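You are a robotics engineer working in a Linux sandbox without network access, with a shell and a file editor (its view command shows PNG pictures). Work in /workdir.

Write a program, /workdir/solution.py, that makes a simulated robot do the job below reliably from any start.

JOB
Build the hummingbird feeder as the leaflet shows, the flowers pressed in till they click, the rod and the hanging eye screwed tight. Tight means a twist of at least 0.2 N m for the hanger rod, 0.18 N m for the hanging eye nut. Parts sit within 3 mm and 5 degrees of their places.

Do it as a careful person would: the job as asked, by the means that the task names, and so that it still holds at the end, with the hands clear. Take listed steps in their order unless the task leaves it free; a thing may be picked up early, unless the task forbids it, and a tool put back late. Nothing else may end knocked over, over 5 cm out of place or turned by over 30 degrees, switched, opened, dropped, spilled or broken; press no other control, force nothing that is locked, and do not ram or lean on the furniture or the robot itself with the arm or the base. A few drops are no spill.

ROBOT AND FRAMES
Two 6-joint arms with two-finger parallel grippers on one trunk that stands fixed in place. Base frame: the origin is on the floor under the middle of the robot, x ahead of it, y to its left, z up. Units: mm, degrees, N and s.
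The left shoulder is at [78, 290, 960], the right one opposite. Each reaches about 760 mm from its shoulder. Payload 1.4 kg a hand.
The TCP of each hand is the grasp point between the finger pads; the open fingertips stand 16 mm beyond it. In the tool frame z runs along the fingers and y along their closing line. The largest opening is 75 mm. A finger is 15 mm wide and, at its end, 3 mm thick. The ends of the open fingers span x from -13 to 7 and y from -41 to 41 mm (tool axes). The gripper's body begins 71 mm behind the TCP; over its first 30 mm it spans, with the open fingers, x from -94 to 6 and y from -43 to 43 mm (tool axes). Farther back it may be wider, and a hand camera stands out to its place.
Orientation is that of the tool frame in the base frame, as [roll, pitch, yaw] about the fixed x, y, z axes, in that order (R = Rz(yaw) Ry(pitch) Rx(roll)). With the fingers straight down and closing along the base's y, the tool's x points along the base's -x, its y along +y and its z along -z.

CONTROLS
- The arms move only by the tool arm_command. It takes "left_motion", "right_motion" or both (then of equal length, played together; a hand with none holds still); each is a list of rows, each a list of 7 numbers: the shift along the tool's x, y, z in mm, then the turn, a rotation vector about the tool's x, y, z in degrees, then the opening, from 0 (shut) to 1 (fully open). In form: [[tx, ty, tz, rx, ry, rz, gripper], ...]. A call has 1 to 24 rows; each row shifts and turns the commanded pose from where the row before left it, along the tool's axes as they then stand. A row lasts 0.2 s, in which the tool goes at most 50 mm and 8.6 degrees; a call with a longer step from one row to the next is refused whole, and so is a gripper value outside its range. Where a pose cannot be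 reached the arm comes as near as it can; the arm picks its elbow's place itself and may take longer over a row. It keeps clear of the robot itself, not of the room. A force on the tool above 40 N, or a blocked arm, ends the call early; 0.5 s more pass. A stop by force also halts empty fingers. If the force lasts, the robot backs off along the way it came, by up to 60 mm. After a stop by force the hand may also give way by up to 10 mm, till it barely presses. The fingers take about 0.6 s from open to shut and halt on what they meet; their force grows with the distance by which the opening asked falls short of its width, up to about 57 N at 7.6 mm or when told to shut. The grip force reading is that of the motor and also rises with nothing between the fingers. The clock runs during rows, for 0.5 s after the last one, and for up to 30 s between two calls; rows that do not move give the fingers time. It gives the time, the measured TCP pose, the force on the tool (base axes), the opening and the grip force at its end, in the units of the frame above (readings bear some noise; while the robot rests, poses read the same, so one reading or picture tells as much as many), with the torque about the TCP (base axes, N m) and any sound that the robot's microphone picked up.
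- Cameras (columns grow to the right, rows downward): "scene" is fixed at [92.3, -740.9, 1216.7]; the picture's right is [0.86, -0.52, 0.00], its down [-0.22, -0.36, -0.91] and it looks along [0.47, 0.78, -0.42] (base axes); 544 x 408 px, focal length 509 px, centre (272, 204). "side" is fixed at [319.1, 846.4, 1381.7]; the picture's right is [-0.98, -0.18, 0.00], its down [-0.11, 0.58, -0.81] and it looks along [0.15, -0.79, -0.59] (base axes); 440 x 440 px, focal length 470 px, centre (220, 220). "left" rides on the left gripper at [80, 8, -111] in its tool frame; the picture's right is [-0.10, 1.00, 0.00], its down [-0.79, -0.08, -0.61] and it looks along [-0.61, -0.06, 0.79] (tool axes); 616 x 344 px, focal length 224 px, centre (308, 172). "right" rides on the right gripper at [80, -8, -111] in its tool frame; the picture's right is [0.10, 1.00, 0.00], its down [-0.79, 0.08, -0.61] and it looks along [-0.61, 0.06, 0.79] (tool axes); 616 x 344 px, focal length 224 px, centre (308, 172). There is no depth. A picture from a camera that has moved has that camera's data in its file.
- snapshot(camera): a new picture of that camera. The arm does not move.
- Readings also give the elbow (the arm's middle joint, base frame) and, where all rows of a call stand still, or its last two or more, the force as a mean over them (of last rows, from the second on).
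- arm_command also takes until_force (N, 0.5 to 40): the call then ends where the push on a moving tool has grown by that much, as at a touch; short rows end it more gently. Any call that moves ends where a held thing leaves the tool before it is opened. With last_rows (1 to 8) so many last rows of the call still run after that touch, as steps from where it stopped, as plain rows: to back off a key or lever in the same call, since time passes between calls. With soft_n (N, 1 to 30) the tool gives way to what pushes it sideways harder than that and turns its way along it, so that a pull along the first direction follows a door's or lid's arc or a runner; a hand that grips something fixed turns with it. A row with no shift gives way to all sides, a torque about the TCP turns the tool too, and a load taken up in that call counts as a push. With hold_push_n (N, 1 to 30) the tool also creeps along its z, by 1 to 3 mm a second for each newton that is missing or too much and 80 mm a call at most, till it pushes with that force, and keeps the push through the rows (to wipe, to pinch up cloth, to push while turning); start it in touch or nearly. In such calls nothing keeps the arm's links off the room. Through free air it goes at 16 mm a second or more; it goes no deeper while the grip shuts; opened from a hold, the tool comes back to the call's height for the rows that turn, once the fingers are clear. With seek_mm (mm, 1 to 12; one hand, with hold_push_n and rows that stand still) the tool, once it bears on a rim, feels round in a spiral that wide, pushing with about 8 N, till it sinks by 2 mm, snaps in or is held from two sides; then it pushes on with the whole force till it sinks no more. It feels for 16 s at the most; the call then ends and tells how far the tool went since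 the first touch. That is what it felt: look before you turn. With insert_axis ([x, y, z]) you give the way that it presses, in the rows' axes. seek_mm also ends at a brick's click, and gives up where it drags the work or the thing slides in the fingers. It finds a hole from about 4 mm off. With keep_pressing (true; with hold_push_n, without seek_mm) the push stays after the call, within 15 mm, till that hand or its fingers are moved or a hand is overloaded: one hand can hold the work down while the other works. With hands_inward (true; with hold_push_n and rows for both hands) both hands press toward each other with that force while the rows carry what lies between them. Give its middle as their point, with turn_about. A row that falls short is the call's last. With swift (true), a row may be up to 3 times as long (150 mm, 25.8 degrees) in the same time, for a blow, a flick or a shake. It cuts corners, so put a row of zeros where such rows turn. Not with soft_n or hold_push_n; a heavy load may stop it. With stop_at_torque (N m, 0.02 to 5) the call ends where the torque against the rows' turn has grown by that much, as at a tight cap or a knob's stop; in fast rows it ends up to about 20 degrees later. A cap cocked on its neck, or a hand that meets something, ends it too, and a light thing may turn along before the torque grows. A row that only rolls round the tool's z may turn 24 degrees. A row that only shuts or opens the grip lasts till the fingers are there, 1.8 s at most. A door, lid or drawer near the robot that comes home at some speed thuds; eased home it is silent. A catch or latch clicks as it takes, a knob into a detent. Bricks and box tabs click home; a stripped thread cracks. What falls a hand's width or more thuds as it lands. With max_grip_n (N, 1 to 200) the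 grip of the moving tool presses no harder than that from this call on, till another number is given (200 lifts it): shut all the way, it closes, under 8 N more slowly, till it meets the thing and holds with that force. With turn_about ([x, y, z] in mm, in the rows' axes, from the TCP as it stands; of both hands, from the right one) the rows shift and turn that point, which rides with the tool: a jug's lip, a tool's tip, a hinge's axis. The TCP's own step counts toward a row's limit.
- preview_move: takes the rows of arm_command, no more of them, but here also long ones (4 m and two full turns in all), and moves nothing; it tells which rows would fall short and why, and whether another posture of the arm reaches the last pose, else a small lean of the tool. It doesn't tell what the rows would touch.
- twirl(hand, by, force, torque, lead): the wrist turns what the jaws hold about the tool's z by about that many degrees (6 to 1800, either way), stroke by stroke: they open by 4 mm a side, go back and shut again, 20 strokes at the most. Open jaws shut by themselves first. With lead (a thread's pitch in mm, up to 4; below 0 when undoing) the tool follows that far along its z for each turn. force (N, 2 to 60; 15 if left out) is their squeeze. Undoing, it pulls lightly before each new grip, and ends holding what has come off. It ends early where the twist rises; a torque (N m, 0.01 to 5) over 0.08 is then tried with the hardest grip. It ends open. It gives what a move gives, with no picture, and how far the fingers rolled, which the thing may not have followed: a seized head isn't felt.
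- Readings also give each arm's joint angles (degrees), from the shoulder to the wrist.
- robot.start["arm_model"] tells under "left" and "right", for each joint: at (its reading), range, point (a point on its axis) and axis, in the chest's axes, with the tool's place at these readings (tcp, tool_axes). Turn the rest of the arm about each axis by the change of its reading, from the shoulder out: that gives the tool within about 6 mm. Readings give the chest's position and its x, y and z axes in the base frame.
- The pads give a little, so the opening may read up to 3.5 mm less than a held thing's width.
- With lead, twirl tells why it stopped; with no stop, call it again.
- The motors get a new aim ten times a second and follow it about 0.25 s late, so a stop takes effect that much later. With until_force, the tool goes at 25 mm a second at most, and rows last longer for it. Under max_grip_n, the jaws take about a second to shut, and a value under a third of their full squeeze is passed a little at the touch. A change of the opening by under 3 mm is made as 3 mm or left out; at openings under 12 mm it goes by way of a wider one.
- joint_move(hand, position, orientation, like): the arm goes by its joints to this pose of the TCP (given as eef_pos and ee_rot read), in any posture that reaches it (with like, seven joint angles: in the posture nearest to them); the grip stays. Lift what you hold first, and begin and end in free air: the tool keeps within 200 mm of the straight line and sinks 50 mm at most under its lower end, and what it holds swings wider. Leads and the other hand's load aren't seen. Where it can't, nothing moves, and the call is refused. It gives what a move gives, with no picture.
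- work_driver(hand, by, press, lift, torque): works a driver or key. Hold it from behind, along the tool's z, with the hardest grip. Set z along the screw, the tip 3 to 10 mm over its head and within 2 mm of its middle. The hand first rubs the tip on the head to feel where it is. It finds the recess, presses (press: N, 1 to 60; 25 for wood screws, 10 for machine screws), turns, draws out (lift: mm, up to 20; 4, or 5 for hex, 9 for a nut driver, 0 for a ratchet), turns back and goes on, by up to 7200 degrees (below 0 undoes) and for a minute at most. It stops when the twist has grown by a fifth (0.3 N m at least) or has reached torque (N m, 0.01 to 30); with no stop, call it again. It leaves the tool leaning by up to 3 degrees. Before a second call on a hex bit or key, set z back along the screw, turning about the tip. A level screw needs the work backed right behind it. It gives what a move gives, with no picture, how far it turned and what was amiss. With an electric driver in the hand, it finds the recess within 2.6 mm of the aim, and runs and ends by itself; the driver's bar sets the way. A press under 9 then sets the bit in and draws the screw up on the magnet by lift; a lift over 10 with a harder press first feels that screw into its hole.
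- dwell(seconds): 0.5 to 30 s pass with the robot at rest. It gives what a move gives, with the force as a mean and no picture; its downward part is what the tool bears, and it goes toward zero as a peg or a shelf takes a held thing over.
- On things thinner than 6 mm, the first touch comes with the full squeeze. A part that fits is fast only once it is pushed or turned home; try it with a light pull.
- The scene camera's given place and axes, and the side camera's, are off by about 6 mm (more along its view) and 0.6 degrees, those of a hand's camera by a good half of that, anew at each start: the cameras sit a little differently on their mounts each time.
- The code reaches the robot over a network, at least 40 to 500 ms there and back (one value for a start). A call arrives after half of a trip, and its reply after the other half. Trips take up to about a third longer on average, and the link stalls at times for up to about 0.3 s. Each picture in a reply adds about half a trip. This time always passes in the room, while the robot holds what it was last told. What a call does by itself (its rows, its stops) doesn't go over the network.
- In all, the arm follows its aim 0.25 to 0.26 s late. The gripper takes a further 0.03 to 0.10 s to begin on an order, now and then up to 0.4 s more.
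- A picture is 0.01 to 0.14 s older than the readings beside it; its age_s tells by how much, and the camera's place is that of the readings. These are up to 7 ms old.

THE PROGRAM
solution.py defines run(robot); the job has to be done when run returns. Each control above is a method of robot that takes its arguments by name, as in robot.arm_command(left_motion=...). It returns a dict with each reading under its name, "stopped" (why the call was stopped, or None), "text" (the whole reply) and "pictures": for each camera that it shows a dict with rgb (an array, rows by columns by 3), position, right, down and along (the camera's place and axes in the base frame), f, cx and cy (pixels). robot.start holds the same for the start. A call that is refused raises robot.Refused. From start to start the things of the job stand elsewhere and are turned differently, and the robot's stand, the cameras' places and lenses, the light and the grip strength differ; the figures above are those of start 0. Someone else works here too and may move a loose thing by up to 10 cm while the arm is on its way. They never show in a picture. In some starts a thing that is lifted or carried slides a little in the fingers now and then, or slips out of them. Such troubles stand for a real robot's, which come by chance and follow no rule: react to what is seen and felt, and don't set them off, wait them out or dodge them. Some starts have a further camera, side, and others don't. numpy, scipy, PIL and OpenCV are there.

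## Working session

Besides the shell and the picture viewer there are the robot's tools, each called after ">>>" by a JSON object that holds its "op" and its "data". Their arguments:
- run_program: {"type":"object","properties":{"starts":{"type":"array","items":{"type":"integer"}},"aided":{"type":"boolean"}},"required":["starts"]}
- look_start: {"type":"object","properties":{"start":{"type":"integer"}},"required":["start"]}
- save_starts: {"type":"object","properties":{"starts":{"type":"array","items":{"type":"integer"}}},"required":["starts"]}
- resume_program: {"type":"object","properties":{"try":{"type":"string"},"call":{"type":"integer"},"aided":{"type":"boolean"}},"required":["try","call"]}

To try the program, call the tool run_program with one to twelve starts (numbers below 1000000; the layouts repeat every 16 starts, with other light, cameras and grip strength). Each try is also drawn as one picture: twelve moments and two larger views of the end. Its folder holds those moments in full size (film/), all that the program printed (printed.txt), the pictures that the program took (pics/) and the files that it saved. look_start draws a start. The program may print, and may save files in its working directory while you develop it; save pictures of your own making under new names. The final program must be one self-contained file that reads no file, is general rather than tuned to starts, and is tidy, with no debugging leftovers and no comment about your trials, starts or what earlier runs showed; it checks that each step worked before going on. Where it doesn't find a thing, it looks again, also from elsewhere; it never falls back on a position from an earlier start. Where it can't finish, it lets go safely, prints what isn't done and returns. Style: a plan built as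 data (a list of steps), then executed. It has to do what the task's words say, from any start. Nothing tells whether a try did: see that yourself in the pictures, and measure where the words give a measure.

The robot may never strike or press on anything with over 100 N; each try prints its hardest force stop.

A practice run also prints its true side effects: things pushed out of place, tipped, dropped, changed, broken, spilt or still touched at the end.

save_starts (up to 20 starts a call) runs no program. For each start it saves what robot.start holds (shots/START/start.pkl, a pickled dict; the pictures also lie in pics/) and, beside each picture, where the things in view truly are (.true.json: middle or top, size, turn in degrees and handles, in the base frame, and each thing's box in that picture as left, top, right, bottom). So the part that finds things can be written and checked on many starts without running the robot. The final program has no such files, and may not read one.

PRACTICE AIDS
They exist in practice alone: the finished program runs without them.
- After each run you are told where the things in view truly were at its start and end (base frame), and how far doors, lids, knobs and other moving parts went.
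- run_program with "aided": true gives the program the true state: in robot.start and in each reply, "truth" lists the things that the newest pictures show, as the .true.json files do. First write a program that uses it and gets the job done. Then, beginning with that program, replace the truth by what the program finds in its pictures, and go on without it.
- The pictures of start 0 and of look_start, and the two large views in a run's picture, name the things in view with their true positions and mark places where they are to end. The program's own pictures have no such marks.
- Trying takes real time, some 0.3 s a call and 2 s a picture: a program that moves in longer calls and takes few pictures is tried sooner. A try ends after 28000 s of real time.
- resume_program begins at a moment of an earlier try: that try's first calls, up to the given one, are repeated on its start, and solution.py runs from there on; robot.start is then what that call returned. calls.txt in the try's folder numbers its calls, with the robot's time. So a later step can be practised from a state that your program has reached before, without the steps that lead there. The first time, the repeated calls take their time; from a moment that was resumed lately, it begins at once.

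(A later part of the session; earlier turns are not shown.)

>>> {"op": "run_program", "data": {"starts": [421,419,422,424,425,426,428,429,430,431,432,433]}}

```text
start 421: the program ran to its end; ended at 989 s after 585 calls; force stops 0; side effects: none; picture: runs/026_start421/film.png
truly, at the start (base frame, mm): nectar basin middle [428.0, 220.0, 778.0], turned -90.0 degrees; feeder cover middle [360.0, 494.0, 758.0], turned 52.0 degrees; perch ring middle [533.0, -19.0, 752.0], turned 32.0 degrees; feeder rain roof middle [568.0, 470.0, 766.0], turned -90.0 degrees; ant moat cup middle [312.0, 81.0, 757.0], turned 31.0 degrees; hanger rod middle [458.0, -170.0, 813.0], turned -90.0 degrees; hanging eye nut middle [554.0, -168.0, 756.0], turned 161.0 degrees; flower port middle [328.0, 219.0, 756.0], turned 157.0 degrees; flower port middle [612.0, 219.0, 756.0], turned 77.0 degrees; flower port middle [541.0, 320.0, 756.0], turned 27.0 degrees; flower port middle [332.0, 316.0, 756.0], turned 68.0 degrees
truly, at the end (base frame, mm): nectar basin middle [421.0, 220.0, 778.0], turned -4.0 degrees; feeder cover middle [421.0, 220.0, 787.0], turned 87.0 degrees; perch ring middle [421.0, 221.0, 791.0], turned 177.0 degrees; feeder rain roof middle [421.0, 220.0, 881.0], turned -7.0 degrees; ant moat cup middle [421.0, 220.0, 917.0], turned -176.0 degrees; hanger rod middle [421.0, 220.0, 870.0], turned 18.0 degrees; hanging eye nut middle [421.0, 220.0, 950.0], turned -96.0 degrees; flower port middle [418.0, 176.0, 786.0], turned -152.0 degrees; flower port middle [377.0, 222.0, 786.0], turned 130.0 degrees; flower port middle [465.0, 218.0, 786.0], turned 59.0 degrees; flower port middle [423.0, 264.0, 786.0], turned 103.0 degrees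; feeder parts board middle [488.0, 220.0, 744.0], turned -90.0 degrees
truly, parts that move: meter cupboard door turns from 0 (shut) to 105 (open) degrees: 0 at the start, 0 to 0 on the way, 0 at the end
Could not press in flower 2: the fingers missed the flower.
Could not slide the rain roof onto the rod: the roof is not where it was.
The feeder is built. Last twists: rod 0.42 N m, hanging eye 0.35 N m.

start 419: the program ran to its end; ended at 1014 s after 603 calls; force stops 0; side effects: none; picture: runs/026_start419/film.png
truly, at the start (base frame, mm): nectar basin middle [475.0, 63.0, 778.0], turned 177.0 degrees; feeder cover middle [448.0, 320.0, 758.0], turned -80.0 degrees; perch ring middle [468.0, -230.0, 752.0], turned -102.0 degrees; feeder rain roof middle [657.0, 137.0, 766.0], turned 72.0 degrees; ant moat cup middle [621.0, -136.0, 758.0], turned 76.0 degrees; hanger rod middle [508.0, -370.0, 813.0], turned -90.0 degrees; hanging eye nut middle [375.0, -401.0, 756.0], turned 124.0 degrees; flower port middle [355.0, 175.0, 743.0], turned -131.0 degrees; flower port middle [380.0, -62.0, 756.0], turned 59.0 degrees; flower port middle [468.0, 200.0, 756.0], turned -90.0 degrees; flower port middle [675.0, 1.0, 756.0], turned -12.0 degrees; feeder parts board middle [538.0, 20.0, 744.0], turned -90.0 degrees
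truly, at the end (base frame, mm): nectar basin middle [428.0, 325.0, 778.0], turned 153.0 degrees; feeder cover middle [428.0, 325.0, 787.0], turned -144.0 degrees; perch ring middle [429.0, 325.0, 791.0], turned -54.0 degrees; feeder rain roof middle [428.0, 325.0, 881.0], turned 67.0 degrees; ant moat cup middle [427.0, 325.0, 917.0], turned 99.0 degrees; hanger rod middle [428.0, 325.0, 870.0], turned -80.0 degrees; hanging eye nut middle [428.0, 325.0, 950.0], turned 144.0 degrees; flower port middle [464.0, 351.0, 786.0], turned -102.0 degrees; flower port middle [454.0, 290.0, 786.0], turned 97.0 degrees; flower port middle [402.0, 361.0, 786.0], turned -71.0 degrees; flower port middle [393.0, 300.0, 786.0], turned -81.0 degrees
The feeder is built. Last twists: rod 0.43 N m, hanging eye 0.34 N m.

start 422: the program ran to its end; ended at 1118 s after 696 calls; force stops 0; side effects: none; picture: runs/026_start422/film.png
truly, at the start (base frame, mm): nectar basin middle [555.0, 68.0, 778.0], turned 138.0 degrees; feeder cover middle [461.0, 381.0, 758.0], turned -80.0 degrees; perch ring middle [564.0, -163.0, 752.0], turned 89.0 degrees; feeder rain roof middle [718.0, 303.0, 766.0], turned 5.0 degrees; ant moat cup middle [390.0, 11.0, 758.0], turned -57.0 degrees; hanger rod middle [515.0, -310.0, 813.0], turned -90.0 degrees; hanging eye nut middle [441.0, -94.0, 756.0], turned 74.0 degrees; flower port middle [431.0, 81.0, 756.0], turned -11.0 degrees; flower port middle [522.0, 253.0, 756.0], turned 178.0 degrees; flower port middle [480.0, 261.0, 756.0], turned -90.0 degrees; flower port middle [586.0, 310.0, 756.0], turned -153.0 degrees
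truly, at the end (base frame, mm): nectar basin middle [465.0, 373.0, 778.0], turned 75.0 degrees; feeder cover middle [464.0, 374.0, 787.0], turned -167.0 degrees; perch ring middle [464.0, 374.0, 791.0], turned 13.0 degrees; feeder rain roof middle [465.0, 373.0, 881.0], turned -27.0 degrees; ant moat cup middle [465.0, 373.0, 917.0], turned -43.0 degrees; hanger rod middle [465.0, 373.0, 870.0], turned -110.0 degrees; hanging eye nut middle [465.0, 373.0, 950.0], turned 116.0 degrees; flower port middle [421.0, 364.0, 786.0], turned -105.0 degrees; flower port middle [474.0, 331.0, 786.0], turned 118.0 degrees; flower port middle [454.0, 417.0, 786.0], turned -108.0 degrees; flower port middle [507.0, 384.0, 786.0], turned -111.0 degrees
truly, parts that move: meter cupboard door turns from 0 (shut) to 105 (open) degrees: 0 at the start, 0 to 0 on the way, 0 at the end
Could not bring the feeder within easy reach: the basin slipped out.
Could not start the hanger rod on its thread: the rod cannot be set down there.
The feeder is built. Last twists: rod 0.33 N m, hanging eye 0.32 N m.

start 424: the program ran to its end; ended at 1335 s after 813 calls; force stops 0; side effects: none; picture: runs/026_start424/film.png
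truly, at the start (base frame, mm): nectar basin middle [478.0, 170.0, 778.0], turned -90.0 degrees; feeder cover middle [448.0, 470.0, 758.0], turned -80.0 degrees; perch ring middle [584.0, -70.0, 752.0], turned -39.0 degrees; feeder rain roof middle [679.0, 353.0, 766.0], turned -77.0 degrees; ant moat cup middle [413.0, 60.0, 758.0], turned -90.0 degrees; hanger rod middle [508.0, -220.0, 813.0], turned -90.0 degrees; hanging eye nut middle [413.0, -281.0, 747.0], turned -74.0 degrees; flower port middle [614.0, 185.0, 756.0], turned 8.0 degrees; flower port middle [362.0, 163.0, 747.0], turned 72.0 degrees; flower port middle [593.0, 237.0, 756.0], turned 5.0 degrees; flower port middle [360.0, 346.0, 747.0], turned -3.0 degrees; feeder parts board middle [538.0, 170.0, 744.0], turned -90.0 degrees
truly, at the end (base frame, mm): nectar basin middle [508.0, 159.0, 778.0], turned 105.0 degrees; feeder cover middle [508.0, 159.0, 787.0], turned 74.0 degrees; perch ring middle [508.0, 159.0, 791.0], turned -106.0 degrees; feeder rain roof middle [508.0, 159.0, 881.0], turned 110.0 degrees; ant moat cup middle [508.0, 159.0, 917.0], turned -15.0 degrees; hanger rod middle [508.0, 159.0, 870.0], turned 55.0 degrees; hanging eye nut middle [508.0, 159.0, 950.0], turned 82.0 degrees; flower port middle [495.0, 117.0, 786.0], turned -105.0 degrees; flower port middle [465.0, 172.0, 786.0], turned -78.0 degrees; flower port middle [520.0, 201.0, 786.0], turned -164.0 degrees; flower port middle [550.0, 147.0, 786.0], turned 135.0 degrees
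truly, parts that move: meter cupboard door turns from 0 (shut) to 105 (open) degrees: 0 at the start, 0 to 0 on the way, 0 at the end
The feeder is built. Last twists: rod 0.35 N m, hanging eye 0.36 N m.

start 425: the program ran to its end; ended at 1109 s after 622 calls; force stops 0; side effects: none; picture: runs/026_start425/film.png
truly, at the start (base frame, mm): nectar basin middle [486.0, 74.0, 778.0], turned -90.0 degrees; feeder cover middle [456.0, 374.0, 758.0], turned -80.0 degrees; perch ring middle [476.0, -176.0, 752.0], turned -102.0 degrees; feeder rain roof middle [706.0, 252.0, 766.0], turned 31.0 degrees; ant moat cup middle [452.0, -29.0, 758.0], turned 1.0 degrees; hanger rod middle [516.0, -316.0, 813.0], turned -90.0 degrees; hanging eye nut middle [590.0, -339.0, 756.0], turned 153.0 degrees; flower port middle [382.0, 92.0, 756.0], turned -108.0 degrees; flower port middle [363.0, 238.0, 747.0], turned -78.0 degrees; flower port middle [553.0, 259.0, 756.0], turned -124.0 degrees; flower port middle [666.0, -39.0, 756.0], turned 67.0 degrees
truly, at the end (base frame, mm): nectar basin middle [438.0, 379.0, 778.0], turned -170.0 degrees; feeder cover middle [438.0, 379.0, 787.0], turned 173.0 degrees; perch ring middle [438.0, 379.0, 791.0], turned 173.0 degrees; feeder rain roof middle [438.0, 379.0, 881.0], turned 6.0 degrees; ant moat cup middle [438.0, 379.0, 917.0], turned 21.0 degrees; hanger rod middle [438.0, 379.0, 870.0], turned -144.0 degrees; hanging eye nut middle [438.0, 379.0, 950.0], turned 117.0 degrees; flower port middle [433.0, 336.0, 786.0], turned 144.0 degrees; flower port middle [443.0, 423.0, 786.0], turned 162.0 degrees; flower port middle [394.0, 385.0, 786.0], turned 115.0 degrees; flower port middle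 [482.0, 374.0, 786.0], turned -68.0 degrees
truly, parts that move: meter cupboard door turns from 0 (shut) to 105 (open) degrees: 0 at the start, 0 to 0 on the way, 0 at the end
The feeder is built. Last twists: rod 0.42 N m, hanging eye 0.30 N m.

start 426: the program ran to its end; ended at 849 s after 555 calls; force stops 0; side effects: none; picture: runs/026_start426/film.png
truly, at the start (base frame, mm): nectar basin middle [479.0, 215.0, 778.0], turned -90.0 degrees; feeder cover middle [451.0, 528.0, 758.0], turned 69.0 degrees; perch ring middle [448.0, -46.0, 752.0], turned 179.0 degrees; feeder rain roof middle [659.0, 358.0, 766.0], turned 66.0 degrees; ant moat cup middle [628.0, 161.0, 758.0], turned -164.0 degrees; hanger rod middle [511.0, -175.0, 813.0], turned -90.0 degrees; hanging eye nut middle [568.0, -218.0, 747.0], turned -177.0 degrees; flower port middle [578.0, 530.0, 756.0], turned 76.0 degrees; flower port middle [378.0, 234.0, 756.0], turned -21.0 degrees; flower port middle [524.0, 394.0, 756.0], turned 33.0 degrees; flower port middle [585.0, 60.0, 756.0], turned -177.0 degrees; feeder parts board middle [539.0, 216.0, 744.0], turned -90.0 degrees
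truly, at the end (base frame, mm): nectar basin middle [495.0, 219.0, 778.0], turned -111.0 degrees; feeder cover middle [495.0, 220.0, 787.0], turned 8.0 degrees; perch ring middle [496.0, 220.0, 791.0], turned -172.0 degrees; feeder rain roof middle [495.0, 220.0, 881.0], turned 52.0 degrees; ant moat cup middle [494.0, 219.0, 917.0], turned -174.0 degrees; hanger rod middle [495.0, 219.0, 870.0], turned -91.0 degrees; hanging eye nut middle [580.0, -212.0, 747.0], turned -169.0 degrees; flower port middle [489.0, 263.0, 786.0], turned -38.0 degrees; flower port middle [452.0, 213.0, 786.0], turned -52.0 degrees; flower port middle [539.0, 226.0, 786.0], turned 10.0 degrees; flower port middle [502.0, 176.0, 786.0], turned 158.0 degrees; feeder parts board middle [539.0, 216.0, 744.0], turned -90.0 degrees
Could not make room around the feeder: the cup is not where it was.
Could not start the hanging eye on its thread: no hand gets the nut to its seat.
Could not start the hanging eye on its thread: no hand gets the nut to its seat.
Could not start the hanging eye on its thread: no hand gets the nut to its seat.
Could not start the hanging eye on its thread: no hand gets the nut to its seat.
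Could not start the hanging eye on its thread: the nut is not where it was.
Could not start the hanging eye on its thread: the fingers missed the nut.
Not done: start the hanging eye on its thread; screw the hanging eye tight.

start 428: the program ran to its end; ended at 988 s after 640 calls; force stops 0; side effects: none; picture: runs/026_start428/film.png
truly, at the start (base frame, mm): nectar basin middle [474.0, 179.0, 778.0], turned -91.0 degrees; feeder cover middle [451.0, 480.0, 758.0], turned -81.0 degrees; perch ring middle [459.0, -70.0, 752.0], turned -103.0 degrees; feeder rain roof middle [720.0, 426.0, 765.0], turned -141.0 degrees; ant moat cup middle [620.0, 33.0, 758.0], turned 75.0 degrees; hanger rod middle [496.0, -211.0, 813.0], turned -91.0 degrees; hanging eye nut middle [483.0, 85.0, 756.0], turned -169.0 degrees; flower port middle [590.0, 224.0, 756.0], turned 154.0 degrees; flower port middle [360.0, 202.0, 747.0], turned 113.0 degrees; flower port middle [640.0, 295.0, 756.0], turned 102.0 degrees; flower port middle [518.0, 358.0, 756.0], turned 121.0 degrees; feeder parts board middle [534.0, 178.0, 744.0], turned -91.0 degrees
truly, at the end (base frame, mm): nectar basin middle [456.0, 184.0, 778.0], turned -179.0 degrees; feeder cover middle [456.0, 184.0, 787.0], turned 149.0 degrees; perch ring middle [456.0, 183.0, 791.0], turned 149.0 degrees; feeder rain roof middle [456.0, 184.0, 881.0], turned 136.0 degrees; ant moat cup middle [456.0, 184.0, 917.0], turned 8.0 degrees; hanger rod middle [456.0, 184.0, 870.0], turned 177.0 degrees; hanging eye nut middle [456.0, 184.0, 950.0], turned -117.0 degrees; flower port middle [494.0, 161.0, 786.0], turned 99.0 degrees; flower port middle [433.0, 146.0, 786.0], turned 48.0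 degrees; flower port middle [418.0, 207.0, 786.0], turned 32.0 degrees; flower port middle [479.0, 221.0, 786.0], turned -1.0 degrees; feeder parts board middle [535.0, 178.0, 744.0], turned -91.0 degrees
truly, parts that move: meter cupboard door turns from 0 (shut) to 105 (open) degrees: 0 at the start, 0 to 0 on the way, 0 at the end
The feeder is built. Last twists: rod 0.37 N m, hanging eye 0.40 N m.

start 429: the program ran to its end; ended at 1080 s after 635 calls; force stops 0; side effects: none; picture: runs/026_start429/film.png
truly, at the start (base frame, mm): nectar basin middle [499.0, 85.0, 778.0], turned -89.0 degrees; feeder cover middle [409.0, 343.0, 758.0], turned -83.0 degrees; perch ring middle [456.0, -216.0, 752.0], turned -102.0 degrees; feeder rain roof middle [659.0, 268.0, 766.0], turned 164.0 degrees; ant moat cup middle [401.0, -76.0, 758.0], turned -90.0 degrees; hanger rod middle [496.0, -356.0, 813.0], turned -90.0 degrees; hanging eye nut middle [453.0, -347.0, 756.0], turned -1.0 degrees; flower port middle [634.0, 75.0, 756.0], turned 44.0 degrees; flower port middle [395.0, 15.0, 756.0], turned 145.0 degrees; flower port middle [541.0, -71.0, 756.0], turned -128.0 degrees; flower port middle [481.0, -84.0, 756.0], turned 87.0 degrees; feeder parts board middle [526.0, 34.0, 744.0], turned -90.0 degrees
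truly, at the end (base frame, mm): nectar basin middle [434.0, 350.0, 778.0], turned 177.0 degrees; feeder cover middle [434.0, 350.0, 787.0], turned 155.0 degrees; perch ring middle [433.0, 350.0, 791.0], turned -115.0 degrees; feeder rain roof middle [434.0, 350.0, 881.0], turned 122.0 degrees; ant moat cup middle [434.0, 350.0, 917.0], turned -89.0 degrees; hanger rod middle [434.0, 350.0, 870.0], turned -103.0 degrees; hanging eye nut middle [434.0, 350.0, 950.0], turned 152.0 degrees; flower port middle [394.0, 369.0, 786.0], turned 37.0 degrees; flower port middle [452.0, 390.0, 786.0], turned 111.0 degrees; flower port middle [473.0, 331.0, 786.0], turned -143.0 degrees; flower port middle [415.0, 310.0, 786.0], turned 37.0 degrees
truly, parts that move: meter cupboard door turns from 0 (shut) to 105 (open) degrees: 0 at the start, 0 to 0 on the way, 0 at the end
Could not slide the rain roof onto the rod: the roof slipped out.
The feeder is built. Last twists: rod 0.41 N m, hanging eye 0.34 N m.

start 430: the program ran to its end; ended at 670 s after 373 calls; force stops 0; side effects: none; picture: runs/026_start430/film.png
truly, at the start (base frame, mm): nectar basin middle [468.0, -18.0, 778.0], turned -69.0 degrees; feeder cover middle [448.0, 320.0, 758.0], turned -80.0 degrees; perch ring middle [468.0, -230.0, 752.0], turned -102.0 degrees; feeder rain roof middle [694.0, 240.0, 766.0], turned 9.0 degrees; ant moat cup middle [609.0, -23.0, 758.0], turned 145.0 degrees; hanger rod middle [508.0, -370.0, 813.0], turned -90.0 degrees; hanging eye nut middle [449.0, -412.0, 747.0], turned -178.0 degrees; flower port middle [605.0, 84.0, 756.0], turned 96.0 degrees; flower port middle [377.0, 181.0, 756.0], turned -153.0 degrees; flower port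 middle [511.0, 206.0, 756.0], turned -111.0 degrees; flower port middle [662.0, 106.0, 756.0], turned -127.0 degrees; feeder parts board middle [538.0, 20.0, 744.0], turned -90.0 degrees
truly, at the end (base frame, mm): nectar basin middle [504.0, 292.0, 778.0], turned -41.0 degrees; feeder cover middle [503.0, 292.0, 787.0], turned -104.0 degrees; perch ring middle [504.0, 292.0, 791.0], turned -14.0 degrees; feeder rain roof middle [694.0, 240.0, 766.0], turned 9.0 degrees; ant moat cup middle [609.0, -23.0, 758.0], turned 145.0 degrees; hanger rod middle [508.0, -370.0, 813.0], turned -90.0 degrees; hanging eye nut middle [449.0, -412.0, 747.0], turned -178.0 degrees; flower port middle [605.0, 84.0, 756.0], turned 96.0 degrees; flower port middle [461.0, 303.0, 786.0], turned -164.0 degrees; flower port middle [516.0, 222.0, 752.0], turned -116.0 degrees; flower port middle [662.0, 106.0, 756.0], turned -127.0 degrees
Could not put the cover on the basin: the cover is not where it was.
Could not bring the feeder within easy reach: the basin slipped out.
Could not press in flower 2: the flower is nowhere to be seen.
Could not press in flower 2: the flower is nowhere to be seen.
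Could not press in flower 2: the flower is nowhere to be seen.
Could not press in flower 2: the flower is nowhere to be seen.
Could not press in flower 2: the flower is nowhere to be seen.
Could not press in flower 2: the flower is nowhere to be seen.
Not done: press in flower 2; press in flower 3; press in flower 4; start the hanger rod on its thread; screw the hanger rod tight; slide the rain roof onto the rod; slide the ant moat onto the rod; start the hanging eye on its thread; screw the hanging eye tight.

start 431: the program ran to its end; ended at 980 s after 626 calls; force stops 0; side effects: none; picture: runs/026_start431/film.png
truly, at the start (base frame, mm): nectar basin middle [518.0, 234.0, 778.0], turned 3.0 degrees; feeder cover middle [438.0, 504.0, 758.0], turned -78.0 degrees; perch ring middle [493.0, -49.0, 752.0], turned 1.0 degrees; feeder rain roof middle [681.0, 466.0, 766.0], turned 40.0 degrees; ant moat cup middle [500.0, 91.0, 758.0], turned -167.0 degrees; hanger rod middle [518.0, -183.0, 813.0], turned -88.0 degrees; hanging eye nut middle [354.0, -94.0, 743.0], turned -71.0 degrees; flower port middle [415.0, 194.0, 756.0], turned -19.0 degrees; flower port middle [631.0, 161.0, 756.0], turned -6.0 degrees; flower port middle [656.0, 333.0, 756.0], turned 177.0 degrees; flower port middle [585.0, 90.0, 756.0], turned -78.0 degrees; feeder parts board middle [537.0, 207.0, 744.0], turned -88.0 degrees
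truly, at the end (base frame, mm): nectar basin middle [514.0, 239.0, 778.0], turned -99.0 degrees; feeder cover middle [515.0, 239.0, 787.0], turned 138.0 degrees; perch ring middle [515.0, 238.0, 791.0], turned -42.0 degrees; feeder rain roof middle [513.0, 238.0, 881.0], turned -73.0 degrees; ant moat cup middle [513.0, 239.0, 917.0], turned 103.0 degrees; hanger rod middle [514.0, 239.0, 870.0], turned -166.0 degrees; hanging eye nut middle [514.0, 239.0, 950.0], turned -7.0 degrees; flower port middle [485.0, 206.0, 786.0], turned -145.0 degrees; flower port middle [482.0, 268.0, 786.0], turned -40.0 degrees; flower port middle [547.0, 209.0, 786.0], turned 137.0 degrees; flower port middle [544.0, 271.0, 786.0], turned -132.0 degrees; feeder parts board middle [537.0, 207.0, 744.0], turned -88.0 degrees
truly, parts that move: meter cupboard door turns from 0 (shut) to 105 (open) degrees: 0 at the start, 0 to 0 on the way, 0 at the end
The feeder is built. Last twists: rod 0.35 N m, hanging eye 0.37 N m.

start 432: the program ran to its end; ended at 967 s after 609 calls; force stops 0; side effects: none; picture: runs/026_start432/film.png
truly, at the start (base frame, mm): nectar basin middle [568.0, 35.0, 778.0], turned 52.0 degrees; feeder cover middle [452.0, 370.0, 758.0], turned -79.0 degrees; perch ring middle [481.0, -180.0, 752.0], turned -101.0 degrees; feeder rain roof middle [623.0, 322.0, 766.0], turned -89.0 degrees; ant moat cup middle [431.0, 82.0, 758.0], turned -99.0 degrees; hanger rod middle [523.0, -319.0, 813.0], turned -89.0 degrees; hanging eye nut middle [393.0, -324.0, 756.0], turned 82.0 degrees; flower port middle [397.0, 155.0, 756.0], turned 115.0 degrees; flower port middle [393.0, -7.0, 756.0], turned -157.0 degrees; flower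 port middle [358.0, 48.0, 747.0], turned -88.0 degrees; flower port middle [652.0, 209.0, 756.0], turned -156.0 degrees; feeder parts board middle [547.0, 71.0, 744.0], turned -89.0 degrees
truly, at the end (base frame, mm): nectar basin middle [431.0, 379.0, 778.0], turned -38.0 degrees; feeder cover middle [432.0, 378.0, 787.0], turned 150.0 degrees; perch ring middle [432.0, 378.0, 791.0], turned 150.0 degrees; feeder rain roof middle [431.0, 379.0, 881.0], turned 177.0 degrees; ant moat cup middle [432.0, 378.0, 917.0], turned -149.0 degrees; hanger rod middle [431.0, 379.0, 870.0], turned -166.0 degrees; hanging eye nut middle [431.0, 379.0, 950.0], turned 60.0 degrees; flower port middle [409.0, 340.0, 786.0], turned 29.0 degrees; flower port middle [394.0, 400.0, 786.0], turned 138.0 degrees; flower port middle [454.0, 416.0, 786.0], turned -151.0 degrees; flower port middle [470.0, 356.0, 786.0], turned 161.0 degrees
truly, parts that move: meter cupboard door turns from 0 (shut) to 105 (open) degrees: 0 at the start, 0 to 0 on the way, 0 at the end
Could not start the hanging eye on its thread: the nut is not where it was.
The feeder is built. Last twists: rod 0.38 N m, hanging eye 0.41 N m.

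start 433: the program ran to its end; ended at 736 s after 475 calls; force stops 0; side effects: none; picture: runs/026_start433/film.png
truly, at the start (base frame, mm): nectar basin middle [437.0, 224.0, 778.0], turned -90.0 degrees; feeder cover middle [409.0, 525.0, 758.0], turned -80.0 degrees; perch ring middle [412.0, 40.0, 752.0], turned 97.0 degrees; feeder rain roof middle [625.0, 478.0, 766.0], turned 94.0 degrees; ant moat cup middle [595.0, 78.0, 758.0], turned -19.0 degrees; hanger rod middle [465.0, -166.0, 813.0], turned -90.0 degrees; hanging eye nut middle [533.0, -198.0, 756.0], turned -107.0 degrees; flower port middle [600.0, 199.0, 756.0], turned 43.0 degrees; flower port middle [312.0, 304.0, 747.0], turned -179.0 degrees; flower port middle [552.0, 320.0, 756.0], turned 24.0 degrees; flower port middle [639.0, 263.0, 756.0], turned 163.0 degrees; feeder parts board middle [497.0, 224.0, 744.0], turned -90.0 degrees
truly, at the end (base frame, mm): nectar basin middle [434.0, 219.0, 778.0], turned -133.0 degrees; feeder cover middle [434.0, 219.0, 787.0], turned -163.0 degrees; perch ring middle [434.0, 219.0, 791.0], turned 107.0 degrees; feeder rain roof middle [434.0, 219.0, 881.0], turned 46.0 degrees; ant moat cup middle [435.0, 219.0, 917.0], turned -25.0 degrees; hanger rod middle [434.0, 219.0, 870.0], turned -103.0 degrees; hanging eye nut middle [533.0, -199.0, 756.0], turned -107.0 degrees; flower port middle [392.0, 206.0, 786.0], turned 34.0 degrees; flower port middle [422.0, 261.0, 786.0], turned 137.0 degrees; flower port middle [447.0, 177.0, 786.0], turned -77.0 degrees; flower port middle [476.0, 232.0, 786.0], turned 135.0 degrees; feeder parts board middle [498.0, 224.0, 744.0], turned -90.0 degrees
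truly, parts that move: meter cupboard door turns from 0 (shut) to 105 (open) degrees: 0 at the start, 0 to 0 on the way, 0 at the end
Could not start the hanging eye on its thread: no hand gets the nut to its seat.
Could not start the hanging eye on its thread: no hand gets the nut to its seat.
Could not start the hanging eye on its thread: no hand gets the nut to its seat.
Could not start the hanging eye on its thread: no hand gets the nut to its seat.
Could not start the hanging eye on its thread: no hand gets the nut to its seat.
Could not start the hanging eye on its thread: no hand gets the nut to its seat.
Not done: start the hanging eye on its thread; screw the hanging eye tight.
```

```bash
cd /workdir/runs; for s in 426 430 433; do echo == $s; ls 026_start$s; ls 026_start$s/pics | wc -l; tail -5 026_start$s/calls.txt | cut -c1-200; done; cd ../dev; cat src/i_looking.py src/l_plan.py
```

```text
== 426
calls.txt
film
film.png
pics
printed.txt
solution.py
448
551 840.3 s arm_command
552 841.5 s arm_command
553 843.8 s arm_command
554 846.4 s arm_command
555 849.4 s arm_command
== 430
calls.txt
film
film.png
pics
printed.txt
solution.py
322
369 661.0 s snapshot
370 662.4 s arm_command
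371 663.6 s arm_command
372 666.4 s arm_command
373 669.8 s arm_command
== 433
calls.txt
film
film.png
pics
printed.txt
solution.py
392
471 722.1 s snapshot
472 730.5 s arm_command
473 731.5 s arm_command
474 734.5 s arm_command
475 735.9 s arm_command


# ---------------------------------------------------------------- looking

# Hand, place of the TCP, azimuth and pitch from which its camera sees a stretch of the table.
LOOKOUTS = [('left', 330, 370, 1000, 5, 0), ('left', 470, 300, 975, 0, 12), ('right', 330, -270, 1000, 0, 0),
            ('right', 470, -200, 975, 8, 12), ('left', 450, 140, 970, -15, 12), ('right', 420, -60, 970, 20, 12),
            ('left', 320, 150, 995, -15, -3), ('right', 460, -380, 970, -8, 12), ('left', 440, 460, 970, 15, 12),
            ('right', 300, -80, 995, 20, -3)]
ASIDE = {'left': (250, 420, 990), 'right': (250, -380, 990)}

# How far a held part may have slid down between the fingers, and by how much it may have swung.
SLIPS = [(0, 0), (0, 11), (0, -11), (7, 0), (15, 0), (23, 0), (-6, 0), (0, 24), (0, -24), (8, 14), (8, -14)]
NEARBY = [np.zeros(3), *60 * around(np.arange(6) * 60)]


class Looker:
    """Moves the hands about and keeps track of the parts."""

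    def __init__(self, robot):
        self.robot, self.world = robot, World()
        self.left, self.right = self.hands = [Hand(robot, self.world, side) for side in ('left', 'right')]
        self.parts = self.world.parts
        for name in PARTS:
            self.parts[name] = Body(self.world, None, np.eye(4), np.zeros(6), name.split()[0])
        self.basin, self.attempt = self.parts['basin'], 0

    def other(self, hand):
        return self.right if hand is self.left else self.left

    def built(self):
        """What shows where the build stands, the best marks first. The basin counts until the cover hides it."""
        return [part for part in map(self.parts.get, ('ring', 'roof', 'cover', 'rod', 'cup')) if part.fitted] or [self.basin]

    def study(self, picture, parts):
        """Measures those of the parts that the picture shows; returns the quality for each one that it confirms.

        Once one mounted part fits well, the others have to agree with it.
        """
        seen = {}
        for part in dict.fromkeys(mark for part in parts for mark in (self.built() if part is self.basin else [part])):
            anchored = part.fitted and any(mark.fitted and fit > 0.7 for mark, fit in seen.items())
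            slack, gate = (0, 25) if anchored else (3.0 if part.parent is None else 1.5, 60)
            quality = part.known and self.world.track(picture, part, slack, gate=gate)
            may_slip = part.parent is picture.camera.parent and not in_thread(part)
            if may_slip and quality < 0.45 and self.world.outline(picture, part, 8)[1] > 0.25:
                quality = self.regain(picture, part) or quality
            if quality:
                settle(self.world, part.parent if part.fitted else part)
                seen[part] = quality
            self.trace('study', picture.camera.parent.side, part.kind, round(float(quality), 2), quiet=True)
        return seen

    def regain(self, picture, part):
        """Looks for a held part along the ways in which it may slide and swing between the fingers."""
        local, down = part.local, unit(-part.parent.pose[2, :3] * (1, 0, 1))

        def trial(slide, swing):
            part.put_at(frame(slide * down, rot((0, swing, 0))) @ local, [2.5, 0.5, 3, 1.5, 5, 1.5])
            return self.world.track(picture, part, 0)
        found = self.world.best_of(part, (partial(trial, *slip) for slip in SLIPS), 0.6, 0.75)
        self.trace('regain', part.kind, round(found, 2), gap(local, part.local))
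        return found

    def refind(self, picture, shifts):
        """Looks for the whole build about each of the shifts, in case it has been moved or has turned."""
        local, keyed = self.basin.local, [part for part in self.built() if part.shape.symmetry]

        def trial(mark, shift):
            self.basin.put_at(frame(shift) @ local, [25, 25, 1, 0.3, 0.3, 0])
            for least in (0.2, 0.5):
                quality = self.world.track(picture, mark, 4, least)
                self.basin.loosen([4, 4, 0, 0, 0, 0])
                if quality and keyed:
                    self.basin.put_at(self.basin.local @ spin(self.world.turn_to_fit(picture, keyed[0])), [4, 4, 1, 0.3, 0.3, 3])
            return quality * ramp(self.world.outline(picture, mark, 8)[1], 0.1, 0.25)
        found = self.world.best_of(self.basin, (partial(trial, mark, shift) for mark in self.built()[:2] for shift in shifts), 0.55, 0.7)
        self.trace('refind', round(found, 2), gap(local, self.basin.local))
        return found

    def sightings(self, picture):
        """The shifts that would bring the build to where the picture shows something like its best mark."""
        mark = self.built()[0]
        middle = put(mark.pose, mark.shape.middle)
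        return [patch_point(self.world, picture, pixel, middle[2] - self.basin.place[2]) - middle for pixel, _ in patches(self.world, picture, mark)]

    def landmarks(self, picture):
        """The parts on the table that the picture shows, the largest first."""
        eye = picture.camera.pose
        near = [part for part in self.world.things() if not part.carried and (part in self.built() or not part.fitted and part is not self.basin)
                and picture.within(put(inv(eye), part.place)) and norm(part.place - eye[:3, 3]) < PATCHES[part.kind].farthest - 40]
        return sorted(near, key=lambda part: norm(part.place - eye[:3, 3]) / part.shape.size)

    def confirm(self, picture, part):
        """Measures a loose part; where it fits poorly or would float, tries the other ways in which it may rest there."""
        quality = self.world.track(picture, part, 3.0)
        trust = 0 if afloat(self.world, part) else 0.8 * quality if self.attempt else quality
        if trust < 0.72 and part.shape.radius < 30 and self.world.outline(picture, part, 8)[1] > 0.45:
            pixel = picture.pixel(put(inv(picture.camera.pose) @ part.pose, STANCES[part.kind][0].seen * UP))
            if self.world.best_of(part, stances(self.world, picture, part, pixel), max(trust, PATCHES[part.kind].least - 0.05), 0.78):
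                quality, part.level = 1.0, False
        self.trace('confirm', part.kind, round(float(quality), 2), part.place, angle(part.pose[:3, 2], UP))
        return quality > 0.45

    def overview(self, hand, wanted=None):
        """Checks all that the hand's camera shows against what is believed, and looks for what is missing. Returns the picture."""
        picture = hand.picture()
        if hand.width > 40 and not hand.held:
            self.world.track(picture, hand)
        for part in self.landmarks(picture):
            loose = part.parent is None
            if self.confirm(picture, part) if part is wanted and loose else self.study(picture, [part]):
                part.sure = True
                settle(self.world, part)
            elif loose and (part is wanted or self.world.outline(picture, part, 8)[1] > 0.7):
                part.sure = False
        small = sorted((part for part in self.world.things() if part.kind in ('flower', 'nut')),
                       key=lambda part: (part.parent is None, part.kind == 'nut', part is not wanted, not part.sure))
        for i, part in enumerate(small):
            if part.parent is None and any(twin.known and norm(twin.place - part.place) < 20 for twin in small[:i]):
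                part.known = part.sure = False
        find(self.world, picture)
        return picture

    def look(self, hand, *parts):
        return self.study(hand.picture(), parts)

    def spot_build(self, pictures):
        """Measures the build, and looks farther afield if its wide parts fit poorly. Returns whether they are seen."""
        def quality():
            seen = [self.study(picture, self.built()) for picture in pictures]
            return max(marks.get(part, 0) for marks in seen for part in self.built() if part.shape.radius > 50)
        best = quality()
        if best < 0.5 and any(self.refind(picture, NEARBY) for picture in pictures[::-1]):
            best = quality()
        self.basin.sure = best > 0
        return self.basin.sure

    def pictures(self, hand):
        return [hand.picture(), self.other(hand).picture()]

    def measure(self, hand, part, pictures=None):
        """Measures the build and the part that goes onto it, with the cameras of both hands."""
        pictures = pictures or self.pictures(hand)
        if not self.spot_build(pictures):
            raise Trouble('the basin is not where it was')
        for picture in pictures if part not in self.built() else ():
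            self.study(picture, [part])

    def jostle(self, part):
        """Allows for what a touch may have done to the build and to the part between the fingers."""
        self.basin.loosen([0.7, 0.7, 0, 0, 0, 0.5])
        part.loosen([0.4, 0.1, 0.4, 0.6, 1.0, 0.3])

    def stand_aside(self, hand):
        self.move(hand, frame(ASIDE[hand.side], pointing(0, 0)), yielding=True)

    def make_room(self, hand, *poses):
        """Sends the other hand aside if it is in the way of this one at any of the tool poses."""
        other = self.other(hand)
        points = np.concatenate([hand.cloud(hand.reach(pose)[0]) for pose in poses])
        if other.clearance(other.pose[None], points, other.width)[0][0] < 45:
            self.stand_aside(other)

    def move(self, hand, pose, yielding=False):
        """Takes the tool to a pose by a free way. Unless it yields to the other hand, that one makes room."""
        other, (q, room) = self.other(hand), hand.reach(pose)
        if room < -2:
            raise Trouble('the %s arm does not reach' % hand.side)
        if not yielding:
            self.make_room(hand, pose)
        for attempt in range(3):
            spare, path = hand.route(q)
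            if (attempt or spare < -5) and not yielding and norm(other.pose[:3, 3] - ASIDE[other.side]) > 50:
                self.stand_aside(other)
                spare, path = hand.route(q)
            if spare < -5:
                spare, path = max((spare, path), hand.detour(q), key=lambda way: way[0])
            self.trace('move', hand.side, pose[:3, 3], angle(pose[:3, 2], -UP), 'spare', spare, attempt, quiet=spare > 0 and not attempt)
            if spare < -12:
                raise Trouble('there is no free way for the %s arm' % hand.side)
            hand.travel(path, 60 if hand.held else 80)
            if np.abs(hand.q - q).max() < 3.5:
                return
        raise Trouble('the %s arm does not get there' % hand.side)

    def lookout(self, side, x, y, z, azimuth, pitch):
        """Looks out from there, or from higher up if the build is in the way. Returns the picture, if there is one."""
        hand = getattr(self, side)
        poses = frame([(x - 0.6 * up, y, z + up) for up in (0, 40, 80, 120)], pointing(azimuth, pitch))
        poses = poses[(hand.clearance(poses, hand.obstacles(arms=False), OPEN)[0] > 30) & (hand.reach(poses)[1] > 0)]
        if len(poses) and not hand.held:
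            hand.grip = 1.0
            self.move(hand, poses[0])
            return self.overview(hand)

    def survey(self):
        for count, lookout in enumerate(LOOKOUTS):
            if count >= 4 and all(part.sure for part in self.parts.values() if part.shape.radius > 20):
                break
            self.lookout(*lookout)

    def view_pose(self, hand, point, distances, pitches, points, target=None, slope=-0.42):
        """A pose from which this hand's camera sees the point, with the gripper clear of the points. Each attempt gets another one."""
        azimuth, mount = heading(point - hand.chain.points[0]), hand.camera.local
        for distance in distances:
            for pitch in pitches:
                for turn in np.roll((0, 15, -15, 35, -35), self.attempt):
                    R = pointing(azimuth + turn, pitch)
                    eye = point - distance * R @ mount[:3, :3] @ unit(np.array([0, slope, 1]))
                    pose = frame(eye - R @ mount[:3, 3], R)
                    if hand.reach(pose)[1] > 4 and (target is None or self.world.past_parts(eye, point[None], target).all()):
                        near, low = hand.clearance(pose[None], points, OPEN)
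                        if near[0] > 50 and low[0] > self.world.board + 40:
                            return pose

    def viewers(self, point, target=None, distances=(230, 270, 320, 380)):
        """Takes one free hand after the other to where its camera sees the point from close by."""
        for hand in sorted(self.hands, key=lambda hand: norm(point - hand.chain.points[0])):
            pose = self.view_pose(hand, point, distances, (10, 22, 35, 0), hand.obstacles(arms=False), target)
            if pose is not None and not hand.held:
                hand.grip = 1.0
                self.move(hand, pose)
                yield hand

    def inspect(self, point, part):
        """Looks for the part at a point, from close by."""
        part.sure = False
        for hand in self.viewers(point + 10 * UP, part):
            self.overview(hand, part)
            break
        return part.sure

    def locate_build(self):
        """Finds the basin with what is mounted on it: about where it was last seen, else from the lookouts."""
        if self.basin in self.built():
            return self.locate(self.basin)
        for lookout in [None] + LOOKOUTS:
            picture = lookout and self.lookout(*lookout)
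            if not lookout or picture and self.refind(picture, [np.zeros(3)] + self.sightings(picture)):
                if any(self.spot_build([hand.picture()]) for hand in self.viewers(self.basin.place + 50 * UP, distances=(270, 320, 380))):
                    return
        raise Trouble('the feeder is nowhere to be seen')

    def locate(self, part):
        """Finds a loose part: where it was last seen, else at whatever looked like it, else from the lookouts."""
        if part.known and self.inspect(part.place, part):
            return
        part.hand_to(None)
        checked = []
        for lookout in [None] + LOOKOUTS:
            if lookout:
                self.lookout(*lookout)
            leads = sorted((lead for lead in self.world.leads if lead[1] == part.kind), key=lambda lead: -lead[0])
            self.world.leads = [lead for lead in self.world.leads if lead[1] != part.kind]
            fresh = [point for _, _, point in leads if all(norm(point - old) > 60 for old in checked)]
            for point in [part.place] if part.sure else fresh[:2]:
                if part.sure or all(norm(point - old) > 60 for old in checked):
                    checked.append(point)
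                    if self.inspect(point, part) and (norm(part.place - point) < 60 or self.inspect(part.place, part)):
                        return
        raise Trouble('the %s is nowhere to be seen' % part.kind)

    def watch(self, hand, point, *poses):
        """Puts the other hand where its camera sees the build up to the point, clear of this hand's poses."""
        other, foot = self.other(hand), self.basin.place + 45 * UP
        points = np.concatenate([other.obstacles()] + [hand.cloud(hand.reach(pose)[0]) for pose in poses])
        distances = np.array([220, 260, 310, 370, 430]) + 0.25 * abs(point[2] - foot[2])
        pose = self.view_pose(other, (point + foot) / 2, distances, (45, 35, 25, 53, 60), points, slope=-0.33)
        if pose is not None and norm(gap(other.pose, pose)[:3]) > 25:
            other.grip = 1.0
            with suppress(Trouble):
                self.move(other, pose, yielding=True)
        if pose is None or norm(gap(other.pose, pose)[:3]) > 25:
            self.make_room(hand, *poses)


# ---------------------------------------------------------------- the plan

# A step that is not needed only makes the later ones easier.
Step = namedtuple('Step', 'text action arguments needed', defaults=[(), True])
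PLAN = [Step('look over the table', Builder.survey, needed=False),
        Step('find the basin', Builder.locate_build),
        Step('put the cover on the basin', Builder.fit, ['cover']),
        Step('make room around the feeder', Builder.clear_space, needed=False),
        Step('put the perch ring on the cover', Builder.fit, ['ring']),
        Step('bring the feeder within easy reach', Builder.carry_build, needed=False),
        *[Step('press in flower %d' % number, Builder.click_in, [number]) for number in (1, 2, 3, 4)],
        Step('start the hanger rod on its thread', Builder.screw_on, ['rod']),
        Step('screw the hanger rod tight', Builder.tighten, ['rod']),
        Step('slide the rain roof onto the rod', Builder.fit, ['roof']),
        Step('slide the ant moat onto the rod', Builder.fit, ['cup']),
        Step('start the hanging eye on its thread', Builder.screw_on, ['nut']),
        Step('screw the hanging eye tight', Builder.tighten, ['nut'])]
TRIES = 6


def carry_out(builder, step):
    """Tries a step, and again after whatever went wrong. Returns whether it worked."""
    for attempt in range(TRIES):
        builder.attempt = attempt
        try:
            if attempt and builder.basin.known:
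                builder.locate_build()
            step.action(builder, *step.arguments)
            return True
        except builder.faults as trouble:
            print('Could not %s: %s.' % (step.text, trouble))
            builder.clear_hands()
    return False


def run(robot):
    builder = Builder(robot)
    for index, step in enumerate(PLAN):
        if not carry_out(builder, step) and step.needed:
            print('Not done: %s.' % '; '.join(step.text for step in PLAN[index:] if step.needed))
            return
    builder.clear_hands()
    print('The feeder is built. Last twists: rod %.2f N m, hanging eye %.2f N m.' % tuple(builder.twists[name][-1] for name in THREADED))
```

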